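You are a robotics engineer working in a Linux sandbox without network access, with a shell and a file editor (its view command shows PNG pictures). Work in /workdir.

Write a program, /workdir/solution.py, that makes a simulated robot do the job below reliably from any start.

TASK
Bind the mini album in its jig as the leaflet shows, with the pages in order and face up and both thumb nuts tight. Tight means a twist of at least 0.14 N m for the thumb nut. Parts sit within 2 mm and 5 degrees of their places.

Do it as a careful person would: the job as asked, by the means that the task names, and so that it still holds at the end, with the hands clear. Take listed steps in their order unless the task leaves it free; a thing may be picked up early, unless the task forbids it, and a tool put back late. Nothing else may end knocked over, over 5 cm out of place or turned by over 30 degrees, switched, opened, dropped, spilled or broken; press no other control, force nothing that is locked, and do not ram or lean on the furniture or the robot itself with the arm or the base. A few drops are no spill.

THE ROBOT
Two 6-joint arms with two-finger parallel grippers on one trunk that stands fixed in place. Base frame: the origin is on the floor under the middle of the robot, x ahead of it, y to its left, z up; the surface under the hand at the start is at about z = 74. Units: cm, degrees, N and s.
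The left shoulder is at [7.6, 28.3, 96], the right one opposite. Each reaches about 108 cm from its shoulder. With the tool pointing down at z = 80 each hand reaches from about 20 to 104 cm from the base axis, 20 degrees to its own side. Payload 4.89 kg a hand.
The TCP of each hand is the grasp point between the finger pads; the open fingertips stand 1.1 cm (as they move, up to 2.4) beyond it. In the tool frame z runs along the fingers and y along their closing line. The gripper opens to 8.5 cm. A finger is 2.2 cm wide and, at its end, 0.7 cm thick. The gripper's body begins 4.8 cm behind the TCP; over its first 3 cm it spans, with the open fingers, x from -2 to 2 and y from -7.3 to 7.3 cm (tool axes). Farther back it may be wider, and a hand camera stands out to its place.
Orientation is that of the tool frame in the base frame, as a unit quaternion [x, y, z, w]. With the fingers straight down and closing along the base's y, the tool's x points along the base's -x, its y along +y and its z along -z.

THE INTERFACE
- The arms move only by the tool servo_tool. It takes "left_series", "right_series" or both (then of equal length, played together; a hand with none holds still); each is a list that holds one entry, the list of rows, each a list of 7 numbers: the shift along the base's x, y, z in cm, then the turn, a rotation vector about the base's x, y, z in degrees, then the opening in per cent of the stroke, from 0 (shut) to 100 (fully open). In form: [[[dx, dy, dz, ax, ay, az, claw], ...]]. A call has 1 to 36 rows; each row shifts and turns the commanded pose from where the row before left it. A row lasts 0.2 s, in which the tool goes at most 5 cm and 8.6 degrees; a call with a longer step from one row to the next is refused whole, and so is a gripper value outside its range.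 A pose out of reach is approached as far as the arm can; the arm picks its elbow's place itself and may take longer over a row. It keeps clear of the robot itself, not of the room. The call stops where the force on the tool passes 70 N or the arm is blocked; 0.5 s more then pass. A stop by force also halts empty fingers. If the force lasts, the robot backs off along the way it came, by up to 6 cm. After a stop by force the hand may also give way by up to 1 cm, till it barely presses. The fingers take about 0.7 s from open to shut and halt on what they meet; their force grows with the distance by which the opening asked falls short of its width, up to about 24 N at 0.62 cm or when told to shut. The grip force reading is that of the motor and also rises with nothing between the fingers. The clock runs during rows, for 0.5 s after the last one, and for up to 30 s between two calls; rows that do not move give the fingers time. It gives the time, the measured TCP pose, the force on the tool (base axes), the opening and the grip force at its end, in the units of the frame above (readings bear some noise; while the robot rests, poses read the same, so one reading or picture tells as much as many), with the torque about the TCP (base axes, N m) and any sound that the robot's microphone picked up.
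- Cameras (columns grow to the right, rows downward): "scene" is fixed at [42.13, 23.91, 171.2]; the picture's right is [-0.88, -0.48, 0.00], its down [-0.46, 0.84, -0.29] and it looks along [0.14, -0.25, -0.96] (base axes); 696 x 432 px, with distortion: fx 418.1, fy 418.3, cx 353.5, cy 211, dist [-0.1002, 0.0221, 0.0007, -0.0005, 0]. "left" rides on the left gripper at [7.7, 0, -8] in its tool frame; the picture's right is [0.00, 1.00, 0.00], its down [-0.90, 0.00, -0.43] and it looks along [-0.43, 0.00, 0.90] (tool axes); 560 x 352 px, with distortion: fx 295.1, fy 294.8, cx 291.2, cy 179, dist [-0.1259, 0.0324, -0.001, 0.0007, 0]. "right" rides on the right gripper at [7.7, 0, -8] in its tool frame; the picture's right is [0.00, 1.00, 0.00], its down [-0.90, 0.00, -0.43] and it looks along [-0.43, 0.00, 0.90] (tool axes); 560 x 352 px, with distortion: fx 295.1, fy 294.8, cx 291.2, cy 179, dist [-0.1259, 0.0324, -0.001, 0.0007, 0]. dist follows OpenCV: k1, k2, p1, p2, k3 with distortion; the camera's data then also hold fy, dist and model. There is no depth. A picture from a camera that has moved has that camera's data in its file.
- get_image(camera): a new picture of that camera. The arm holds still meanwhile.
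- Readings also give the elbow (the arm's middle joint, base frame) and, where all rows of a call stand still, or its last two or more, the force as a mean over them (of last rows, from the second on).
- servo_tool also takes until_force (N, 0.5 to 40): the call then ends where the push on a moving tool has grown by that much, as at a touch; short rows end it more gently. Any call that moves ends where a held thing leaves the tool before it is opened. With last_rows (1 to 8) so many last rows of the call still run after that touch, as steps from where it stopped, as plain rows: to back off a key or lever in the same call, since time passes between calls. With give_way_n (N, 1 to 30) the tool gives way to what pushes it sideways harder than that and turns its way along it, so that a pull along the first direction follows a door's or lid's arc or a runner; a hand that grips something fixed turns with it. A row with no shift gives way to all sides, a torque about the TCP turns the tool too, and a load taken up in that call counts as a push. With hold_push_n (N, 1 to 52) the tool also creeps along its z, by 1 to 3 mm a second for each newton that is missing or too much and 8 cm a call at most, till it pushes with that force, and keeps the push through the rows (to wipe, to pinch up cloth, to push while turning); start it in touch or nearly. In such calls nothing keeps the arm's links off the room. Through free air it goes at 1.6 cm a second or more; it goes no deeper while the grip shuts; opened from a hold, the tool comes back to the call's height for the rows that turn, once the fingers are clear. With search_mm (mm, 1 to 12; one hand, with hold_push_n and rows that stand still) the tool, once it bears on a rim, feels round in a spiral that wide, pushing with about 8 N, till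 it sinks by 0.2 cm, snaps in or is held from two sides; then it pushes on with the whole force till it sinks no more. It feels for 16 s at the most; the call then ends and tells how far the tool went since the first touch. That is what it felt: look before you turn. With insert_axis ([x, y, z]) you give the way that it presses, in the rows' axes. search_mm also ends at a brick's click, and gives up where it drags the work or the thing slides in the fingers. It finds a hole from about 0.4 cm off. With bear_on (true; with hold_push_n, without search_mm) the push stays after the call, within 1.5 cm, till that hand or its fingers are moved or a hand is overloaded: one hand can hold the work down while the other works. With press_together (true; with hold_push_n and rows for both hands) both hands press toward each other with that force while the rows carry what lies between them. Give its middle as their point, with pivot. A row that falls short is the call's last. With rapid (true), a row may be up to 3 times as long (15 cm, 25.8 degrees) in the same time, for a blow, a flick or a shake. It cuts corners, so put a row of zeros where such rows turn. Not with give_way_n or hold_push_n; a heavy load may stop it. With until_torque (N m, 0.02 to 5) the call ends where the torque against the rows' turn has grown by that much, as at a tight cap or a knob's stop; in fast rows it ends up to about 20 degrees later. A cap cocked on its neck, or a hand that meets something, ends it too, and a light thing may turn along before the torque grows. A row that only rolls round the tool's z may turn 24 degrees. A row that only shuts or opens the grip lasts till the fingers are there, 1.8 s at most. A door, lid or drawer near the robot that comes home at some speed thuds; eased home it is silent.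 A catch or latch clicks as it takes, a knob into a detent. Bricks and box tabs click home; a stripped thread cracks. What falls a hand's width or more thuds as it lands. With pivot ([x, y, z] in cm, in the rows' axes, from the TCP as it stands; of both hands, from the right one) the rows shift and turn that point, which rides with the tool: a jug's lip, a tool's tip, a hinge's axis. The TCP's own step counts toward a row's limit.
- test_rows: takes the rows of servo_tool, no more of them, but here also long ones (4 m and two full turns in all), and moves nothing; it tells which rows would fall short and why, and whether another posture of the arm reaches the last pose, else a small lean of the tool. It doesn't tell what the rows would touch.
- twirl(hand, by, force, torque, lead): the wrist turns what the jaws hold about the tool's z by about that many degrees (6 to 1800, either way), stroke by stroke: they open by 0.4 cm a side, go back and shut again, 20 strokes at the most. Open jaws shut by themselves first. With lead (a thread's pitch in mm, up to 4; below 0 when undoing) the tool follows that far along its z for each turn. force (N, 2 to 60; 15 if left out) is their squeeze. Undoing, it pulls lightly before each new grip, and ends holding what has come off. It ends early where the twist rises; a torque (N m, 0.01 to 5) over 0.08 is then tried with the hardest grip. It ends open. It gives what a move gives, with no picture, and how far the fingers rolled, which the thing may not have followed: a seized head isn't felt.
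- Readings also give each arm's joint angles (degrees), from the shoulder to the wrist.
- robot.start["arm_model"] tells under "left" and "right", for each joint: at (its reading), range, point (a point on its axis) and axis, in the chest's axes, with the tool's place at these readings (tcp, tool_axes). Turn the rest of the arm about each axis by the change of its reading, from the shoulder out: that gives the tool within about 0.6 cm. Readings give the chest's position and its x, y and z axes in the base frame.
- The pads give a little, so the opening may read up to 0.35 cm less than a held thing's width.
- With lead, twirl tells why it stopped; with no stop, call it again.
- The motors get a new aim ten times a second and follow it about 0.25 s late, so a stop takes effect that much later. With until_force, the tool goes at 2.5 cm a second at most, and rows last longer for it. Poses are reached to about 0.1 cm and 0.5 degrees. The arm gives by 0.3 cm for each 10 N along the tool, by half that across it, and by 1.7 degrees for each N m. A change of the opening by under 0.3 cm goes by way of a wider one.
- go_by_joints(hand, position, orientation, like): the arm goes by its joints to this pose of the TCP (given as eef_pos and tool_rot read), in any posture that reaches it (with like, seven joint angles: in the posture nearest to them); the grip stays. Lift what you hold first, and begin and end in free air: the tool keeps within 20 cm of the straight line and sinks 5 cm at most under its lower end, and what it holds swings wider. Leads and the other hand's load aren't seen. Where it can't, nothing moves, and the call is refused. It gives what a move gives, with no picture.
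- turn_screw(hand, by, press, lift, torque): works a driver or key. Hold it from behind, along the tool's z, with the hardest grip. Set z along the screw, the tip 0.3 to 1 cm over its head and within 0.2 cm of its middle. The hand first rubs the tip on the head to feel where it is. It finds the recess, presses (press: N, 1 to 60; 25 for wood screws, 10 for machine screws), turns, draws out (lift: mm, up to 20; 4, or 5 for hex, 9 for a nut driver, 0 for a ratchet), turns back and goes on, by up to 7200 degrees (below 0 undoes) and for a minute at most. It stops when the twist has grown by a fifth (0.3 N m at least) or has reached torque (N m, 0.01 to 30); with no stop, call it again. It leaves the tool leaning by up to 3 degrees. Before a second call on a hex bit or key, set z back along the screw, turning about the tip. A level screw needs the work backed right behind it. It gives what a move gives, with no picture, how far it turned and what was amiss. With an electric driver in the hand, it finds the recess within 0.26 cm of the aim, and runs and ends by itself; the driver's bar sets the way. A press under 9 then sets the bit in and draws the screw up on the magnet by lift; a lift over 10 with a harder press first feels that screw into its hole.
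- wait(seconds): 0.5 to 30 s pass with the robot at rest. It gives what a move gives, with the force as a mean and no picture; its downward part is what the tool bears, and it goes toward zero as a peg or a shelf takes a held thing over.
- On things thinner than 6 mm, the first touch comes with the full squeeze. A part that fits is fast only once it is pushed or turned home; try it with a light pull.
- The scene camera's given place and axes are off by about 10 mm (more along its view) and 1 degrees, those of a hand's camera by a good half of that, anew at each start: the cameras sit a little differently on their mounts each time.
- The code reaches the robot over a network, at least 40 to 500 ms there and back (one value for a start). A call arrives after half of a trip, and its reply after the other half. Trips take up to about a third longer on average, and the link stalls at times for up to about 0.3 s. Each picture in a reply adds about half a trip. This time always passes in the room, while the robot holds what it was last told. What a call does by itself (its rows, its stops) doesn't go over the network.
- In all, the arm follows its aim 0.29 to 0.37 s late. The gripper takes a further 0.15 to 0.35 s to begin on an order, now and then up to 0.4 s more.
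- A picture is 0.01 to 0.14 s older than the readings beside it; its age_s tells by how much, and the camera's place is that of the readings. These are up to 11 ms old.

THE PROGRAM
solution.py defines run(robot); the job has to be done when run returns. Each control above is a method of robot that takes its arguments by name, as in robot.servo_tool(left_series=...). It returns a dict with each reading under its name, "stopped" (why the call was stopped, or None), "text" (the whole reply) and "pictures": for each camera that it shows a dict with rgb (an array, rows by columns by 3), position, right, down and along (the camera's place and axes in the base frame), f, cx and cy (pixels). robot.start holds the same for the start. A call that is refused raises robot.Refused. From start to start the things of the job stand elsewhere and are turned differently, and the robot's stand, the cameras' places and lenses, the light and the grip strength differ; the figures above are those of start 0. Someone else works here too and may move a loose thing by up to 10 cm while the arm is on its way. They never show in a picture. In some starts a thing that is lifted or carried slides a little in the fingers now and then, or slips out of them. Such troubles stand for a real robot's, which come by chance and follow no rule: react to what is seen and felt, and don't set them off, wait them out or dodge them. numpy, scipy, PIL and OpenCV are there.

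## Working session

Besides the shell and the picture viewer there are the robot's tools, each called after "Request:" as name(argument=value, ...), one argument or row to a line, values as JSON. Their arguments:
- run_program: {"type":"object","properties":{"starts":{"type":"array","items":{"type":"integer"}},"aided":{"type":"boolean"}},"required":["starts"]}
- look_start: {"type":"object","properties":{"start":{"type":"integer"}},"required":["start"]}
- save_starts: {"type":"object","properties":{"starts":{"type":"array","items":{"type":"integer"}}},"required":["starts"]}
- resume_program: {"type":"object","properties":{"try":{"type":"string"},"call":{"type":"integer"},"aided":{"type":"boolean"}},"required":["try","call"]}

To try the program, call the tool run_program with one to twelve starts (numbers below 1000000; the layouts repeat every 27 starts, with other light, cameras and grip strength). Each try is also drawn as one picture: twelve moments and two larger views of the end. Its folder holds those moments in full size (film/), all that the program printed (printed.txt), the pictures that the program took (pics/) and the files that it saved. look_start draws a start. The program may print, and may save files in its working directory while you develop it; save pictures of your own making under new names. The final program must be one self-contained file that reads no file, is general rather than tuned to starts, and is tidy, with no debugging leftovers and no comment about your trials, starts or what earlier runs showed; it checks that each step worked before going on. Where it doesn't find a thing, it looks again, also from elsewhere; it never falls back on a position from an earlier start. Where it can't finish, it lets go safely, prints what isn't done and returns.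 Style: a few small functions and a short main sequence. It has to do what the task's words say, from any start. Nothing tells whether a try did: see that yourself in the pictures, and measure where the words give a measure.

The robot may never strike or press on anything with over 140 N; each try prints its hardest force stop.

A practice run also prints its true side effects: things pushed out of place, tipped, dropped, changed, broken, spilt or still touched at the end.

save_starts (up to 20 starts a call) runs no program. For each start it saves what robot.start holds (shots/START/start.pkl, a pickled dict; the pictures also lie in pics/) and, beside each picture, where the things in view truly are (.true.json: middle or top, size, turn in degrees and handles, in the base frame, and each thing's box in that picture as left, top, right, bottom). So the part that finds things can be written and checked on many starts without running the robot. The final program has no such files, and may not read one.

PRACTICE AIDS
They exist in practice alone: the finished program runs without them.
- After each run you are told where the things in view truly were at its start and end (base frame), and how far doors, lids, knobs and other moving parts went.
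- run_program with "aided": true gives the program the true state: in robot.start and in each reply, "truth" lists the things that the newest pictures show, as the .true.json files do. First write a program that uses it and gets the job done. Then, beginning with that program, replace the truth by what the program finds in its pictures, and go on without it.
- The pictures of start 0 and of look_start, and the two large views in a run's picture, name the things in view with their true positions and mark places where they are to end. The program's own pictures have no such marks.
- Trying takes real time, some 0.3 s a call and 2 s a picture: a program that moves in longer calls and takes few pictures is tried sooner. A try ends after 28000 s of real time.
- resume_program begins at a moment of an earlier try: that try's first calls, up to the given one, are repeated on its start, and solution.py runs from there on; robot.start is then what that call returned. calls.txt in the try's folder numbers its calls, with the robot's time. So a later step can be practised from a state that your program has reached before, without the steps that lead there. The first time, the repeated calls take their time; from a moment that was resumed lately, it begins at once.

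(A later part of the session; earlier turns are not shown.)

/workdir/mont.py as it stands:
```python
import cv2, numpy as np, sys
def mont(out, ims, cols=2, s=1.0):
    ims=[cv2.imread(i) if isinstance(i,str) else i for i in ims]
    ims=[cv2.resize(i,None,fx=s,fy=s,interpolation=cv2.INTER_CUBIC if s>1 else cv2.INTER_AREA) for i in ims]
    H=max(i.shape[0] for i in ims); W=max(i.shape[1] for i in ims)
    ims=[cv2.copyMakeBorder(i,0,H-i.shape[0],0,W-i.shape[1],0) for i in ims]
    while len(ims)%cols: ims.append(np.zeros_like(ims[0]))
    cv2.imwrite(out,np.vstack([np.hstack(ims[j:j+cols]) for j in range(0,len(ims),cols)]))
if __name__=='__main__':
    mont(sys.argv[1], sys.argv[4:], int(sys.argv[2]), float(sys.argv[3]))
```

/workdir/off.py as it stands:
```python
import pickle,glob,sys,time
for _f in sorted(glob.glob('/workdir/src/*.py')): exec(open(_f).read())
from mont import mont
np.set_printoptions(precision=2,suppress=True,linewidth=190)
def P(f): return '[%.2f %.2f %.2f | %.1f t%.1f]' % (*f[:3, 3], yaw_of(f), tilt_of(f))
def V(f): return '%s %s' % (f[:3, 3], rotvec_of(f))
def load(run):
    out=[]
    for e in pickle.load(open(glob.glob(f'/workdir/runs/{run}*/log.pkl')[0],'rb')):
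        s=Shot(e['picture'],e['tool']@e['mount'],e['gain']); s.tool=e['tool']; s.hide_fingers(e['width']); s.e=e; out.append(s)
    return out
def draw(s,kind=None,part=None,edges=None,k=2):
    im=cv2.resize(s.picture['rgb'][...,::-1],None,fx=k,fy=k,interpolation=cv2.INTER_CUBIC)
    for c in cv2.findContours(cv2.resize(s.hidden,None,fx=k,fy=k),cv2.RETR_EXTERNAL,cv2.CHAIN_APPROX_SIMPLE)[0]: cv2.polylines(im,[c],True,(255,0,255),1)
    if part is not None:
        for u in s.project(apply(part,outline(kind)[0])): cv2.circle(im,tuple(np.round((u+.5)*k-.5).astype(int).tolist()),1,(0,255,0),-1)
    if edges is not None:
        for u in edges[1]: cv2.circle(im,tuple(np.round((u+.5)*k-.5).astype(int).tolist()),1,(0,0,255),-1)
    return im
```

Request:
run_program(
  starts=[1,0,24,18,23,7],
)

```text
start 1: the program ran to its end; ended at 691 s after 308 calls; force stops 0; side effects: none; picture: runs/021_start1/film.png
truly, at the start (base frame, cm): album page middle [73.8, -18.6, 75.4], turned -90.0 degrees; spacer strip middle [97.8, 34.1, 75.3], turned -74.0 degrees; album page middle [90.8, 32.0, 75.4], turned -74.0 degrees; spacer strip middle [91.3, -18.5, 75.3], turned -90.0 degrees; album page middle [74.7, 27.3, 75.4], turned -74.0 degrees; spacer strip middle [96.6, -18.5, 75.3], turned -90.0 degrees; album page middle [82.8, 29.7, 75.3], turned -74.0 degrees; album cover middle [82.8, -18.6, 75.3], turned -90.0 degrees; thumb nut middle [98.6, 4.9, 74.7], turned -148.0 degrees; thumb nut middle [65.8, -7.3, 74.7], turned 1.0 degrees; ribbed rest middle [85.5, 30.5, 74.6], turned -74.0 degrees
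truly, at the end (base frame, cm): album page middle [81.2, 2.9, 75.7], turned -90.0 degrees; album page middle [81.2, 2.9, 76.2], turned -90.0 degrees; album page middle [81.2, 3.0, 76.7], turned -90.0 degrees; album cover middle [81.1, 2.9, 77.4], turned -89.0 degrees; thumb nut middle [83.0, 6.8, 78.2], turned -160.0 degrees; thumb nut middle [83.0, -0.8, 78.2], turned -57.0 degrees; clock tower middle [71.7, -64.0, 76.0], turned -90.0 degrees; ribbed rest middle [85.5, 30.5, 74.6], turned -74.0 degrees; ribbed rest middle [84.8, -18.5, 74.6], turned -90.0 degrees; house roof middle [83.7, -60.5, 77.9], turned -90.0 degrees
-158 T [0.02, 0.0, 0.03] t 459 [82.98  6.77 80.25] F [ 0.4 -1.3  0.1] w 2.12 
stroke 4 yaw -158 T [0.03, -0.03, 0.02] t 467 [82.98  6.75 80.28] F [2.9 0.9 1. ] w 2.17 
stroke 5 yaw -158 T [0.08, 0.01, 0.0] t 475 [82.92  6.77 80.26] F [-0.1  0.2 -1.1] w 2.15 
stroke 6 yaw -158 T [0.03, -0.05, 0.03] t 484 [82.88  6.76 80.28] F [ 0.7  0.8 -0.1] w 2.17 
stroke 7 yaw -156 T [0.03, 0.0, -0.07] t 492 [82.96  6.72 80.28] F [-0.6  0.4 -0.6] w 2.16 stopped in row 13 (left hand): the torque grew by the amount asked; the commanded pose is 
twirl 8.0 t 514 [82.97  6.76 80.34] F [-0.41  0.19  0.11] w 3.23 the twist at the wrist rose to the torque asked for
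nut [-0.   -0.01 -0.02] [ 0. -0.  0.] 1.0 [1.]
MARK 256 fasten 1 t=518 cpu=18
look thumb nut 1.0 [65.74 -7.37 75.39 | -0.0 t0.0] 0.96 0.99
above [-0.02  0.01 -0.05] [65.72 -7.36 79.51] F [0.5 0.  0.2] w 3.51 
grip [65.73 -7.47 76.64] F [-0.06  0.06 -0.19] w 2.17 
carried [82.77 -1.1  82.02] F [-0.1 -0.1 -0.5] w 2.17 
held [ 0.05 -0.08  0.  ] [ 0.03  0.13 30.38] 0.75 [-0.07 -0.    1.25] 2.17
touch -0.24 [82.91 -0.88 80.8 ] F [ 0.3  1.8 -2.7] w 2.17 stopped in row 4 (right hand): the force on the tool changed by as much as was asked; the 
sunk 0.40 [83.25 -0.86 80.64] F [-0.43  0.4   5.3 ] w 2.17 
stroke 0 yaw -128 T [-0.02, 0.03, 0.02] t 566 [83.1  -0.76 80.46] F [-0.8 -0.1  6.1] w 2.17 
stroke 1 yaw -128 T [0.05, -0.03, 0.02] t 579 [82.96 -0.83 80.27] F [-0.1 -0.4  0.7] w 2.17 
stroke 2 yaw -128 T [-0.03, -0.05, 0.01] t 587 [82.99 -0.82 80.23] F [ 0.9  0.  -0.4] w 2.17 
stroke 3 yaw -128 T [-0.03, 0.02, 0.04] t 595 [83.01 -0.78 80.32] F [-0.3  0.6  0.6] w 2.14 
stroke 4 yaw -128 T [0.07, -0.06, -0.02] t 603 [83.08 -0.81 80.19] F [-0.3  2.2 -0.4] w 2.15 
stroke 5 yaw -128 T [0.0, 0.03, 0.01] t 611 [83.05 -0.83 80.29] F [ 0.3 -0.5  2.4] w 2.17 
stroke 6 yaw -128 T [-0.03, 0.01, 0.0] t 619 [83.   -0.88 80.34] F [-1.9 -0.3 -0.1] w 2.18 
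stroke 7 yaw -128 T [0.01, -0.01, 0.05] t 627 [83.01 -0.87 80.28] F [ 0.5  0.  -0.4] w 2.18 
stroke 8 yaw 111 T [-0.01, 0.02, -0.02] t 634 [83.06 -0.89 80.36] F [1.9 0.5 0. ] w 2.17 stopped in row 5 (right hand): the torque grew by the amount asked; the commanded pose is 
twirl 44.0 t 649 [83.07 -0.83 80.36] F [0.09 0.27 0.13] w 3.25 the twist at the wrist rose to the torque asked for
nut [-0.02 -0.01 -0.02] [0. 0. 0.] 1.0 [1.]
twirl 0.0 t 683 [82.91  6.8  80.26] F [0.02 0.15 0.01] w 3.25 the twist at the wrist rose to the torque asked for
The album is bound and both thumb nuts are tight.

start 0: the program ran to its end; ended at 753 s after 289 calls; force stops 0; side effects: none; picture: runs/021_start0/film.png
truly, at the start (base frame, cm): album page middle [54.5, -22.5, 75.4], turned -83.0 degrees; spacer strip middle [75.6, 15.8, 75.3], turned -106.0 degrees; album page middle [68.6, 17.9, 75.4], turned -106.0 degrees; spacer strip middle [71.9, -20.2, 75.3], turned -83.0 degrees; album page middle [52.5, 22.7, 75.4], turned -106.0 degrees; spacer strip middle [77.1, -19.5, 75.3], turned -83.0 degrees; album page middle [60.6, 20.3, 75.3], turned -106.0 degrees; album cover middle [63.4, -21.3, 75.3], turned -83.0 degrees; thumb nut middle [84.6, 25.1, 74.7], turned 131.0 degrees; thumb nut middle [79.4, -4.0, 74.7], turned -101.0 degrees; ribbed rest middle [65.4, -21.0, 74.6], turned -83.0 degrees; album back board middle [66.1, -2.0, 76.8], turned -90.0 degrees; ribbed rest middle [63.3, 19.5, 74.6], turned -106.0 degrees
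truly, at the end (base frame, cm): album page middle [66.2, -2.0, 75.7], turned -90.0 degrees; album page middle [66.2, -2.0, 76.2], turned -90.0 degrees; album page middle [66.2, -2.0, 76.7], turned -90.0 degrees; album cover middle [66.1, -2.0, 77.4], turned -90.0 degrees; thumb nut middle [68.0, 1.8, 78.2], turned 114.0 degrees; thumb nut middle [68.0, -5.8, 78.2], turned -157.0 degrees; ribbed rest middle [65.4, -21.0, 74.6], turned -83.0 degrees; ribbed rest middle [63.3, 19.5, 74.6], turned -106.0 degrees; house roof middle [68.7, -65.5, 77.9], turned -90.0 degrees; clock tower middle [56.7, -69.0, 76.0], turned -90.0 degrees; album back board middle [66.1, -2.0, 76.8], turned -90.0 degrees
, 0.04] t 385 [67.99  1.78 80.3 ] F [-0.9  0.2 -0.4] w 2.18 
stroke 7 yaw -155 T [-0.01, -0.02, -0.07] t 392 [68.02  1.8  80.3 ] F [-1.2  0.3  0.7] w 2.2 stopped in row 13 (left hand): the torque grew by the amount asked; the commanded pose is 
twirl 388.0 t 456 [68.03  1.78 80.18] F [ 0.05 -0.28  0.08] w 3.23 it turns too hard, or the strokes slip, at about 0.19 N m
twirl 525.0 t 526 [68.02  1.74 79.92] F [-0.08  0.11  0.2 ] w 3.23 the twist at the wrist rose to the torque asked for
nut [ 0.   -0.04 -0.  ] [ 0. -0. -0.] 1.0 [1.]
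MARK 240 fasten 1 t=530 cpu=16
look thumb nut 0.99 [79.34 -4.00 75.38 | -0.0 t0.0] 1.0 0.99
above [-0.05  0.01 -0.08] [79.29 -3.99 79.47] F [-0.2 -0.1  0.5] w 3.53 
grip [79.37 -4.05 76.82] F [ 0.04 -0.08  0.07] w 2.24 
carried [68.07 -5.87 81.97] F [-0.1  0.9  0.1] w 2.24 
held [ 0.04 -0.01 -0.05] [ 0.01 -0.05 27.18] 0.81 [-0.03  0.03  1.5 ] 2.24
touch -0.47 [67.94 -5.82 80.8 ] F [0.6 0.2 0.7] w 2.24 stopped in row 7 (right hand): the force on the tool changed by as much as was asked; the 
sunk 0.47 [67.94 -5.82 80.8 ] F [0.6 0.2 0.7] w 2.24 stopped in row 7 (right hand): the force on the tool changed by as much as was asked; the 
stroke 0 yaw -128 T [-0.02, -0.03, 0.05] t 554 [68.04 -5.79 80.81] F [-0.7  1.  -2.5] w 2.24 
stroke 1 yaw -128 T [-0.04, 0.01, 0.04] t 563 [68.01 -5.81 80.21] F [-1.1 -0.6  0. ] w 2.15 
stroke 2 yaw -128 T [-0.05, 0.01, 0.02] t 571 [68.02 -5.82 80.19] F [ 0.5  1.1 -0.2] w 2.18 
stroke 3 yaw -128 T [0.01, 0.06, 0.01] t 579 [68.03 -5.8  80.16] F [-0.8 -0.3 -0.7] w 2.17 
stroke 4 yaw -128 T [0.02, -0.03, 0.04] t 586 [68.02 -5.82 80.17] F [-0.1  0.6 -0.1] w 2.17 
stroke 5 yaw -128 T [0.0, 0.01, 0.02] t 594 [68.01 -5.85 80.12] F [-1.6 -0.7  0.3] w 2.16 
stroke 6 yaw -128 T [-0.02, 0.02, 0.0] t 602 [67.96 -5.81 80.16] F [-1.2 -0.5 -0.4] w 2.16 
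stroke 7 yaw -128 T [-0.06, -0.05, 0.01] t 610 [68.02 -5.79 80.16] F [-0.4  0.4  0.7] w 2.18 
stroke 8 yaw 103 T [-0.01, -0.02, -0.07] t 615 [68.07 -5.85 80.25] F [0.1 1.  0.1] w 2.18 stopped in row 5 (right hand): the torque grew by the amount asked; the commanded pose is 
twirl 900.0 t 678 [67.99 -5.88 80.14] F [-0.14  0.03 -0.07] w 3.22 
twirl 119.0 t 704 [68.05 -5.79 80.15] F [0.05 0.01 0.05] w 3.22 the twist at the wrist rose to the torque asked for
nut [-0.02 -0.01 -0.06] [ 0.  0. -0.] 0.96 [1.]
twirl 172.0 t 746 [68.06  1.76 80.2 ] F [-0.22 -0.08  0.02] w 3.24 the twist at the wrist rose to the torque asked for
The album is bound and both thumb nuts are tight.

start 24: the program ran to its end; ended at 586 s after 299 calls; force stops 0; side effects: none; picture: runs/021_start24/film.png
truly, at the start (base frame, cm): album page middle [75.1, -22.1, 75.4], turned -88.0 degrees; spacer strip middle [96.3, 30.5, 75.3], turned -76.0 degrees; album page middle [89.3, 28.8, 75.4], turned -76.0 degrees; spacer strip middle [92.6, -21.6, 75.3], turned -88.0 degrees; album page middle [73.0, 24.6, 75.4], turned -76.0 degrees; spacer strip middle [97.9, -21.5, 75.3], turned -88.0 degrees; album page middle [81.1, 26.7, 75.3], turned -76.0 degrees; album cover middle [84.1, -21.9, 75.3], turned -88.0 degrees; thumb nut middle [71.2, -7.3, 74.7], turned -169.0 degrees; thumb nut middle [99.6, -7.9, 74.7], turned -13.0 degrees; ribbed rest middle [83.9, 27.4, 74.6], turned -76.0 degrees; album back board middle [81.1, 3.0, 76.8], turned -90.0 degrees; ribbed rest middle [86.1, -21.8, 74.6], turned -88.0 degrees
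truly, at the end (base frame, cm): album page middle [81.2, 2.9, 75.7], turned -90.0 degrees; album page middle [81.2, 2.9, 76.2], turned -90.0 degrees; album page middle [81.2, 3.0, 76.7], turned -90.0 degrees; album cover middle [81.1, 3.0, 77.4], turned -90.0 degrees; thumb nut middle [83.0, -0.8, 78.2], turned 137.0 degrees; thumb nut middle [83.0, 6.8, 78.2], turned 0.0 degrees; ribbed rest middle [83.9, 27.4, 74.6], turned -76.0 degrees; clock tower middle [71.7, -64.0, 76.0], turned -90.0 degrees; ribbed rest middle [86.1, -21.8, 74.6], turned -88.0 degrees; house roof middle [83.7, -60.5, 77.9], turned -90.0 degrees
-0.02, 0.05, -0.01] t 394 [83.03  6.75 80.21] F [0.1 0.2 0.2] w 2.16 
stroke 5 yaw -158 T [0.02, 0.01, 0.0] t 402 [83.03  6.74 80.2 ] F [-0.2  0.9  0.1] w 2.16 
stroke 6 yaw -158 T [-0.02, -0.01, -0.01] t 410 [83.03  6.74 80.2 ] F [-0.9  0.7  0. ] w 2.17 
stroke 7 yaw -156 T [-0.05, -0.01, -0.1] t 418 [83.01  6.71 80.27] F [-0.7  0.2 -0.4] w 2.14 stopped in row 13 (left hand): the torque grew by the amount asked; the commanded pose is 
twirl 26.0 t 440 [83.01  6.73 80.3 ] F [-0.09  0.12  0.  ] w 3.23 the twist at the wrist rose to the torque asked for
nut [ 0.   -0.03 -0.03] [ 0.  0. -0.] 1.0 [1.]
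MARK 247 fasten 1 t=445 cpu=16
look thumb nut 0.96 [71.16 -7.29 75.42 | 0.0 t0.0] 0.96 1.0
above [ 0.03  0.02 -0.04] [71.19 -7.27 79.55] F [-0.1 -0.1 -0.9] w 3.53 
grip [71.14 -7.24 76.73] F [-0.04  0.28 -0.05] w 2.15 
carried [82.91 -0.8  81.86] F [-0.4  0.7 -1.6] w 2.15 
held [-0.04  0.03 -0.02] [-0.12  0.03 27.77] 0.73 [ 0.03 -0.01  1.33] 2.15
touch -0.42 [83.02 -0.79 80.73] F [ 0.  -0.2  0.3] w 2.15 stopped in row 7 (right hand): the force on the tool changed by as much as was asked; the 
sunk 0.42 [83.02 -0.79 80.73] F [ 0.  -0.2  0.3] w 2.15 stopped in row 7 (right hand): the force on the tool changed by as much as was asked; the 
stroke 0 yaw -128 T [0.04, 0.06, 0.0] t 473 [82.94 -0.78 80.72] F [ 0.8 -0.4  0.6] w 2.21 
stroke 1 yaw -128 T [-0.08, -0.06, 0.01] t 484 [83.   -0.81 80.27] F [0.2 0.6 0.6] w 2.17 
stroke 2 yaw -128 T [-0.05, -0.07, -0.02] t 492 [82.99 -0.8  80.3 ] F [-0.1  0.5 -0.1] w 2.11 
stroke 3 yaw -128 T [-0.09, -0.02, -0.01] t 500 [82.91 -0.83 80.28] F [0.1 0.7 0.8] w 2.16 
stroke 4 yaw -128 T [-0.06, -0.02, -0.05] t 507 [82.99 -0.85 80.22] F [ 0.7 -0.3  0. ] w 2.16 
stroke 5 yaw -128 T [-0.05, 0.0, -0.01] t 515 [83.   -0.8  80.28] F [0.2 0.2 0.4] w 2.17 
stroke 6 yaw -128 T [0.0, -0.02, -0.03] t 522 [82.99 -0.77 80.27] F [0.5 0.5 0.9] w 2.15 
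stroke 7 yaw -128 T [-0.01, 0.02, 0.05] t 530 [83.01 -0.82 80.22] F [-1.8 -1.8  1.3] w 2.2 
stroke 8 yaw 118 T [-0.01, 0.02, -0.07] t 536 [82.96 -0.76 80.23] F [ 0.1  1.  -0.4] w 2.15 stopped in row 4 (right hand): the torque grew by the amount asked; the commanded pose is 
twirl 26.0 t 549 [82.89 -0.74 80.21] F [ 0.59 -0.03 -0.02] w 3.24 the twist at the wrist rose to the torque asked for
nut [-0.02 -0.01  0.  ] [0. 0. 0.] 1.0 [0.95]
twirl 1.0 t 579 [82.98  6.77 80.27] F [-0.14  0.17  0.16] w 3.24 the twist at the wrist rose to the torque asked for
The album is bound and both thumb nuts are tight.

start 18: the program ran to its end; ended at 348 s after 219 calls; force stops 0; side effects: none; picture: runs/021_start18/film.png
truly, at the start (base frame, cm): album page middle [74.9, -22.0, 75.4], turned -94.0 degrees; spacer strip middle [100.9, 21.8, 75.3], turned -92.0 degrees; album page middle [93.6, 22.1, 75.4], turned -92.0 degrees; spacer strip middle [92.3, -23.0, 75.3], turned -94.0 degrees; album page middle [76.8, 22.8, 75.4], turned -92.0 degrees; spacer strip middle [97.6, -23.4, 75.3], turned -94.0 degrees; album page middle [85.2, 22.4, 75.3], turned -92.0 degrees; album cover middle [83.8, -22.5, 75.3], turned -94.0 degrees; thumb nut middle [75.3, -10.2, 74.7], turned 107.0 degrees; thumb nut middle [96.1, -2.2, 74.7], turned -17.0 degrees; ribbed rest middle [85.8, -22.6, 74.6], turned -94.0 degrees; album back board middle [86.1, -2.0, 76.8], turned -90.0 degrees; ribbed rest middle [88.1, 22.3, 74.6], turned -92.0 degrees
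truly, at the end (base frame, cm): album page middle [86.2, -2.1, 75.7], turned -90.0 degrees; album page middle [86.2, -2.1, 76.2], turned -90.0 degrees; album page middle [86.2, -2.1, 76.7], turned -90.0 degrees; album page middle [86.2, -2.1, 77.1], turned -90.0 degrees; album cover middle [86.1, -2.0, 77.4], turned -90.0 degrees; thumb nut middle [75.3, -10.2, 74.7], turned 107.0 degrees; thumb nut middle [90.8, 10.1, 74.7], turned -17.0 degrees; ribbed rest middle [85.8, -22.6, 74.6], turned -94.0 degrees; ribbed rest middle [88.1, 22.3, 74.6], turned -92.0 degrees
t=225 cpu=15
look spacer strip 0.94 [92.27 -23.05 75.50 | -93.6 t0.0] 0.96 0.96
lean 2 0
above [ 0.04 -0.05  0.  ] [ 92.17 -23.09  78.89] F [-0.1  0.7  0.3] w 2.86 
grip [ 92.15 -23.06  77.24] F [ 0.08 -0.15  0.02] w 1.53 
carried [87.77 -2.08 81.49] F [ 0.8  0.  -0.5] w 1.53 
held [-0.09 -0.08 -0.17] [-0.66  0.81 -0.49] 0.78 [-0.1   0.01  1.92] 1.53
gap 0.64 2.5 1.9
work_down 0.06 [87.97 -2.07 79.62] F [0.  0.6 0.3] w 1.49 
stack [ 0.04  0.02 -0.01] [-1.93 -0.67 -0.43] 0.86 0.83
MARK 167 add pink page t=258 cpu=15
look pink page 0.91 [85.08 22.37 75.56 | -92.3 t0.0] 1.0 0.96
lean 0 -4
above [-0.06 -0.09  0.02] [85.03 22.53 78.6 ] F [-1.4 -1.3 -0.1] w 6.46 
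grip [85.07 22.44 77.01] F [-0.14 -0.01 -0.3 ] w 5.19 
carried [86.13 -2.02 81.25] F [ 0.1 -0.4 -0.5] w 5.19 
held [-0.2  -0.    0.06] [ 0.01 -0.24  0.12] 0.92 [0.22 0.01 1.38] 5.19
gap 0.55 3.6 1.6
work_down 0.88 [86.04 -2.19 80.19] F [-0.3  0.   1.7] w 5.19 stopped in row 4 (left hand): the force on the tool changed by as much as was asked; the c
work_down 0.27 [86.06 -2.12 79.58] F [ 1.2 -0.3  0.9] w 5.19 stopped in row 3 (left hand): the force on the tool changed by as much as was asked; the c
work_down 0.06 [86.04 -2.14 79.37] F [2.6 0.8 0.3] w 5.19 
stack [0.04 0.03 0.09] [ 1.83 -0.59 -0.15] 0.83 0.89
MARK 191 add cover t=299 cpu=16
look cover 0.9 [83.77 -22.55 75.49 | -93.5 t0.0] 1.0 0.92
lean 0 0
above [ 0.06  0.11 -0.14] [ 83.83 -22.44  78.26] F [-0.2  0.   0.7] w 7.07 
grip [ 83.83 -22.43  76.44] F [ 0.16 -0.13  0.29] w 5.82 
carried [86.25 -1.79 80.84] F [-0.9 -0.6 -0.8] w 5.82 
held [-0.04  0.03 -0.71] [ 0.04 -0.3  -0.05] 0.98 [0.07 0.03 1.66] 5.82
gap 0.1 0.1 2.7
work_down -0.05 [86.09 -1.94 79.21] F [-0.5 -0.9  0. ] w 5.82 
stack [-0.02  0.01 -0.01] [ 0.17 -0.01 -0.19] 0.92 0.86
MARK 207 fasten 0 t=325 cpu=16
look thumb nut 0.92 [95.98 -2.18 75.40 | 0.0 t0.0] 1.0 0.88
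above [-0.02 -0.08  0.15] [94.65 -2.84 79.7 ] F [-1.1 -0.4  0.5] w 3.48 
grip [95.4  -2.58 76.9 ] F [0.   0.06 0.31] w 2.16 
SHORT  83.5, 0.0, 2.7, 102.6, 90.1, 0.2]
right_elbow: [44.28, -24.01, 100.63]
right hand out of reach, approached as far as the arm can: row 6 (row 6: joint 3 at its end (1 is at the shoulder); short by 2.0 cm and 0.0 degrees)
right joints allow a turn about the tool's z of: [170.0, -170.0]
chest position: [-0.02, 0.01, 96.01]
chest axes: [[1.0, 0.0001, 0.0], [-0.0001, 1.0, 0.0001], [0.0, -0.0001, 1.0]]
Stopped because the right arm was stopped on its way: it fell short. Not done: thumb nut, thumb nut.

start 23: the program ran to its end; ended at 494 s after 276 calls; force stops 0; side effects: al back was pushed out of place; picture: runs/021_start23/film.png
truly, at the start (base frame, cm): album page middle [79.5, -19.9, 75.4], turned -90.0 degrees; spacer strip middle [100.0, 30.1, 75.3], turned -107.0 degrees; album page middle [93.0, 32.2, 75.4], turned -107.0 degrees; spacer strip middle [97.0, -20.0, 75.3], turned -90.0 degrees; album page middle [76.9, 37.1, 75.4], turned -107.0 degrees; spacer strip middle [102.3, -20.0, 75.3], turned -90.0 degrees; album page middle [85.0, 34.7, 75.3], turned -107.0 degrees; album cover middle [88.5, -19.9, 75.3], turned -90.0 degrees; thumb nut middle [69.7, 9.8, 74.7], turned 46.0 degrees; thumb nut middle [78.5, -7.0, 74.7], turned 79.0 degrees; ribbed rest middle [87.7, 33.8, 74.6], turned -107.0 degrees
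truly, at the end (base frame, cm): album page middle [86.3, 17.4, 75.7], turned -91.0 degrees; album page middle [86.3, 17.5, 76.2], turned -91.0 degrees; album cover middle [86.2, 17.8, 77.3], turned -91.0 degrees; thumb nut middle [88.2, 21.7, 77.8], turned 67.0 degrees; thumb nut middle [82.1, 0.3, 75.9], turned 81.0 degrees; clock tower middle [76.7, -59.0, 76.0], turned -90.0 degrees; ribbed rest middle [87.7, 33.8, 74.6], turned -107.0 degrees; album back board middle [86.2, 17.6, 76.7], turned -91.0 degrees; tower spire middle [75.2, -67.5, 76.5], turned -90.0 degrees
3 -0.55] 0.94 [-0.14  0.    1.31] 5.81
gap 0.76 10.7 1.6
work_down -0.07 [85.99  7.58 79.41] F [0.5 0.  0. ] w 5.81 
stack [-0.    0.01  0.04] [ 0.08 -0.11 -0.03] 0.94 0.84
MARK 225 fasten 0 t=375 cpu=18
look thumb nut 0.99 [78.38 -7.01 75.35 | -0.0 t0.0] 0.88 0.99
above [-0.04 -0.11 -0.04] [78.34 -7.12 79.48] F [ 0.1 -0.6 -0.8] w 3.52 
grip [78.33 -7.11 76.66] F [-0.16  0.17 -0.07] w 2.17 
carried [86.2   8.64 81.93] F [-1.4 -0.8  1.2] w 1.33 stopped in row 10 (left hand): the held thing left the tool; the commanded pose is now the
TROUBLE the thumb nut did not reach the posts: stopped in row 10 (left hand): the held thing left the tool; the commanded pose is now the measured one
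nut [0. 0. 0.] [0. 0. 0.] 0.0 [0.21]
look thumb nut 0.97 [82.64 0.38 75.35 | 0.0 t0.0] 0.5 0.97
look thumb nut 1.0 [69.61 9.82 75.35 | 0.0 t0.0] 1.0 1.0
above [ 0.03 -0.06  0.01] [69.64  9.76 79.53] F [-0.8 -0.4  0.4] w 3.52 
grip [69.62  9.87 76.6 ] F [-0.02  0.18 -0.24] w 2.15 
carried [87.96 11.8  81.79] F [ 0.2  0.7 -1. ] w 2.15 
held [-0.09  0.61  0.13] [ -0.05   0.   -26.92] 0.6 [0.34 0.46 1.13] 2.15
touch 0.13 [88.37 11.33 81.  ] F [0.2 0.1 0.4] w 2.15 stopped in row 4 (left hand): the force on the tool changed by as much as was asked; the c
sunk -0.05 [88.19 11.13 80.92] F [0.79 0.05 5.5 ] w 2.15 
held [-0.24 -0.06  0.38] [ 0.01 -0.01 -0.01] 0.53 [0.59 0.39 0.75] 2.15
touch 0.34 [88.48 11.42 80.83] F [ 1.9 -0.6  1.9] w 2.15 stopped in row 3 (left hand): the force on the tool changed by as much as was asked; the c
sunk -0.09 [88.61 11.73 80.58] F [ 0.34 -0.12  5.46] w 2.15 stopped in row 3 (left hand): it sank and bears again, or is held from two sides; the comm
held [ 0.05 -0.35 -0.04] [0. 0. 0.] 0.67 [0.54 0.04 0.78] 2.15
touch 0.14 [88.48 11.8  80.67] F [ 0.4 -0.2  0. ] w 2.15 stopped in row 4 (left hand): the force on the tool changed by as much as was asked; the c
sunk 0.07 [88.2  11.76 80.46] F [-0.8   0.71  5.31] w 2.15 
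TROUBLE the thumb nut does not go onto its post
SHORT 0.001, 1.0, 0.0, 0.004]
right_force: [0.9, 0.8, -0.1]
right_wrist_torque: [0.0, 0.0, -0.04]
right_width: 8.5
right_grasp_force: 0.0
right_joint angles: [-9.2, -1.0, 0.0, 117.5, 116.8, 90.0, -9.2]
right_elbow: [5.54, -41.15, 138.3]
left joints allow a turn about the tool's z of: [180.0, -170.0]
chest position: [-0.09, -0.0, 95.99]
chest axes: [[1.0, 0.0, 0.001], [0.0, 1.0, 0.0], [-0.001, 0.0, 1.0]]
Stopped because the left arm was stopped on its way: it fell short. Not done: thumb nut, thumb nut.

start 7: the program ran to its end; ended at 574 s after 293 calls; force stops 0; side effects: none; picture: runs/021_start7/film.png
truly, at the start (base frame, cm): album page middle [66.5, -18.6, 75.4], turned -84.0 degrees; spacer strip middle [90.6, 33.3, 75.3], turned -87.0 degrees; album page middle [83.3, 32.9, 75.4], turned -87.0 degrees; spacer strip middle [83.9, -16.9, 75.3], turned -84.0 degrees; album page middle [66.5, 32.2, 75.4], turned -87.0 degrees; spacer strip middle [89.2, -16.4, 75.3], turned -84.0 degrees; album page middle [74.9, 32.6, 75.3], turned -87.0 degrees; album cover middle [75.5, -17.8, 75.3], turned -84.0 degrees; thumb nut middle [94.5, 0.7, 74.7], turned -48.0 degrees; thumb nut middle [92.6, 19.4, 74.7], turned -42.0 degrees; ribbed rest middle [77.8, 32.7, 74.6], turned -87.0 degrees; ribbed rest middle [77.5, -17.6, 74.6], turned -84.0 degrees; album back board middle [76.1, 8.0, 76.8], turned -90.0 degrees
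truly, at the end (base frame, cm): album page middle [76.3, 8.0, 75.7], turned -90.0 degrees; album page middle [76.3, 8.0, 76.2], turned -90.0 degrees; album page middle [76.2, 8.0, 76.7], turned -90.0 degrees; album cover middle [76.2, 8.0, 77.4], turned -90.0 degrees; thumb nut middle [78.0, 4.2, 78.2], turned -52.0 degrees; thumb nut middle [78.0, 11.8, 78.2], turned -54.0 degrees; ribbed rest middle [77.8, 32.7, 74.6], turned -87.0 degrees; clock tower middle [66.7, -59.0, 76.0], turned -90.0 degrees; house roof middle [78.7, -55.5, 77.9], turned -90.0 degrees; ribbed rest middle [77.5, -17.6, 74.6], turned -84.0 degrees; tower spire middle [65.2, -67.5, 76.5], turned -90.0 degrees; album back board middle [76.1, 8.0, 76.8], turned -90.0 degrees
1.1 -0.4] w 2.19 
stroke 7 yaw -155 T [0.01, 0.01, -0.1] t 407 [78.02 11.85 80.2 ] F [ 0.5 -1.8  0.3] w 2.15 stopped in row 13 (left hand): the torque grew by the amount asked; the commanded pose is 
twirl 26.0 t 429 [77.98 11.81 80.23] F [-0.24  0.01  0.09] w 3.24 the twist at the wrist rose to the torque asked for
nut [ 0.02 -0.01 -0.1 ] [-0.  0. -0.] 0.96 [1.]
MARK 242 fasten 1 t=434 cpu=16
look thumb nut 0.96 [94.43 0.69 75.41 | 0.0 t0.0] 1.0 0.88
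above [-0.02 -0.06  0.07] [93.2   1.19 79.64] F [ 0.2  0.5 -0.7] w 3.54 
grip [93.92  0.94 76.89] F [-0.14  0.01  0.03] w 2.19 
laid [87.58  6.27 76.9 ] F [-0.5  0.2  0.7] w 2.19 stopped in row 5 (left hand): the force on the tool changed by as much as was asked; the c
look thumb nut 0.99 [88.14 5.98 75.41 | -0.0 t0.0] 1.0 0.99
above [-0.04 -0.06 -0.05] [88.1   5.92 79.53] F [-0.3 -0.4  0.1] w 3.55 
grip [88.06  5.95 76.67] F [-0.01 -0.02  0.13] w 2.18 
carried [78.   4.3 81.9] F [ 0.4 -0.3  0.2] w 2.18 
held [-0.02 -0.07 -0.06] [  0.02  -0.15 -23.65] 0.69 [-0.07 -0.    1.33] 2.18
touch -0.43 [77.98  4.15 80.7 ] F [-1.5  0.4  1.1] w 2.18 stopped in row 7 (left hand): the force on the tool changed by as much as was asked; the c
sunk 0.43 [77.98  4.15 80.7 ] F [-1.5  0.4  1.1] w 2.18 stopped in row 7 (left hand): the force on the tool changed by as much as was asked; the c
stroke 0 yaw -158 T [0.06, 0.01, 0.06] t 471 [78.01  4.15 80.67] F [-0.7 -0.2  0.2] w 2.18 
stroke 1 yaw -158 T [-0.02, -0.03, 0.03] t 479 [78.07  4.26 80.22] F [-0.2 -0.8  0.7] w 2.16 
stroke 2 yaw -158 T [-0.02, -0.02, 0.02] t 487 [77.97  4.17 80.17] F [-1.   0.7 -0.2] w 2.18 
stroke 3 yaw -158 T [0.05, -0.02, 0.01] t 495 [78.01  4.17 80.19] F [ 0.   0.7 -0.6] w 2.17 
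stroke 4 yaw -158 T [-0.08, 0.01, 0.0] t 502 [78.04  4.24 80.25] F [ 0.   0.6 -0.2] w 2.18 
stroke 5 yaw -158 T [-0.03, -0.02, 0.04] t 510 [78.03  4.18 80.19] F [-0.6 -0.4 -0.2] w 2.17 
stroke 6 yaw -158 T [-0.01, 0.0, 0.01] t 517 [77.98  4.23 80.2 ] F [-1.2 -0.3 -0.4] w 2.15 
stroke 7 yaw -158 T [0.0, 0.02, -0.04] t 526 [78.02  4.21 80.23] F [-0.4  0.1 -0.3] w 2.15 stopped in row 13 (left hand): the torque grew by the amount asked; the commanded pose is 
twirl 14.0 t 548 [78.02  4.18 80.2 ] F [0.45 0.22 0.25] w 3.22 the twist at the wrist rose to the torque asked for
nut [-0.    0.02 -0.09] [-0. -0.  0.] 0.92 [1.]
twirl 0.0 t 568 [77.96 11.77 80.26] F [0.07 0.12 0.21] w 3.24 the twist at the wrist rose to the torque asked for
The album is bound and both thumb nuts are tight.
```

```bash
cd /workdir && cat > t1.py <<'E'
from off import *
S=load('021_start23')
for i,s in enumerate(S[-9:]): print(len(S)-9+i,s.e['who'],s.e.get('notes',[''])[0][:90])
ims=[draw(s,k=3)[350:950,480:1280] for s in S[-3:]]+[draw(S[-5],k=3)[150:750,480:1280]]
cv2.imwrite('my/a.png',np.vstack([np.hstack(ims[i:i+2]) for i in (0,2)]))
E
python3 t1.py; grep -n "SHORT" -A3 runs/021_start23/printed.txt | head; tail -22 runs/021_start23/calls.txt | cut -c1-200
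```

```text
49 look_at_stack stack [-0.    0.01  0.04] [ 0.08 -0.11 -0.03] 0.94 0.84
50 close_look look thumb nut 0.99 [78.38 -7.01 75.35 | -0.0 t0.0] 0.88 0.99
51 nut_gap nut [0. 0. 0.] [0. 0. 0.] 0.0 [0.21]
52 overview 
53 close_look look thumb nut 0.97 [82.64 0.38 75.35 | 0.0 t0.0] 0.5 0.97
54 close_look look thumb nut 1.0 [69.61 9.82 75.35 | 0.0 t0.0] 1.0 1.0
55 in_hand held [-0.09  0.61  0.13] [ -0.05   0.   -26.92] 0.6 [0.34 0.46 1.13] 2.15
56 in_hand held [-0.24 -0.06  0.38] [ 0.01 -0.01 -0.01] 0.53 [0.59 0.39 0.75] 2.15
57 in_hand held [ 0.05 -0.35 -0.04] [0. 0. 0.] 0.67 [0.54 0.04 0.78] 2.15
125:SHORT 0.001, 1.0, 0.0, 0.004]
126-right_force: [0.9, 0.8, -0.1]
127-right_wrist_torque: [0.0, 0.0, -0.04]
128-right_width: 8.5
255 437.3 s servo_tool
256 437.4 s get_image
257 439.9 s servo_tool
258 441.1 s servo_tool
259 442.2 s servo_tool
260 443.4 s servo_tool
261 444.6 s servo_tool
262 445.8 s servo_tool
263 458.4 s servo_tool
264 459.6 s servo_tool
265 459.6 s get_image
266 461.9 s servo_tool
267 463.1 s servo_tool
268 464.5 s servo_tool
269 481.9 s servo_tool
270 483.1 s servo_tool
271 485.3 s servo_tool
272 487.4 s servo_tool
273 488.5 s servo_tool
274 490.1 s servo_tool
275 491.5 s servo_tool
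276 494.4 s servo_tool
```

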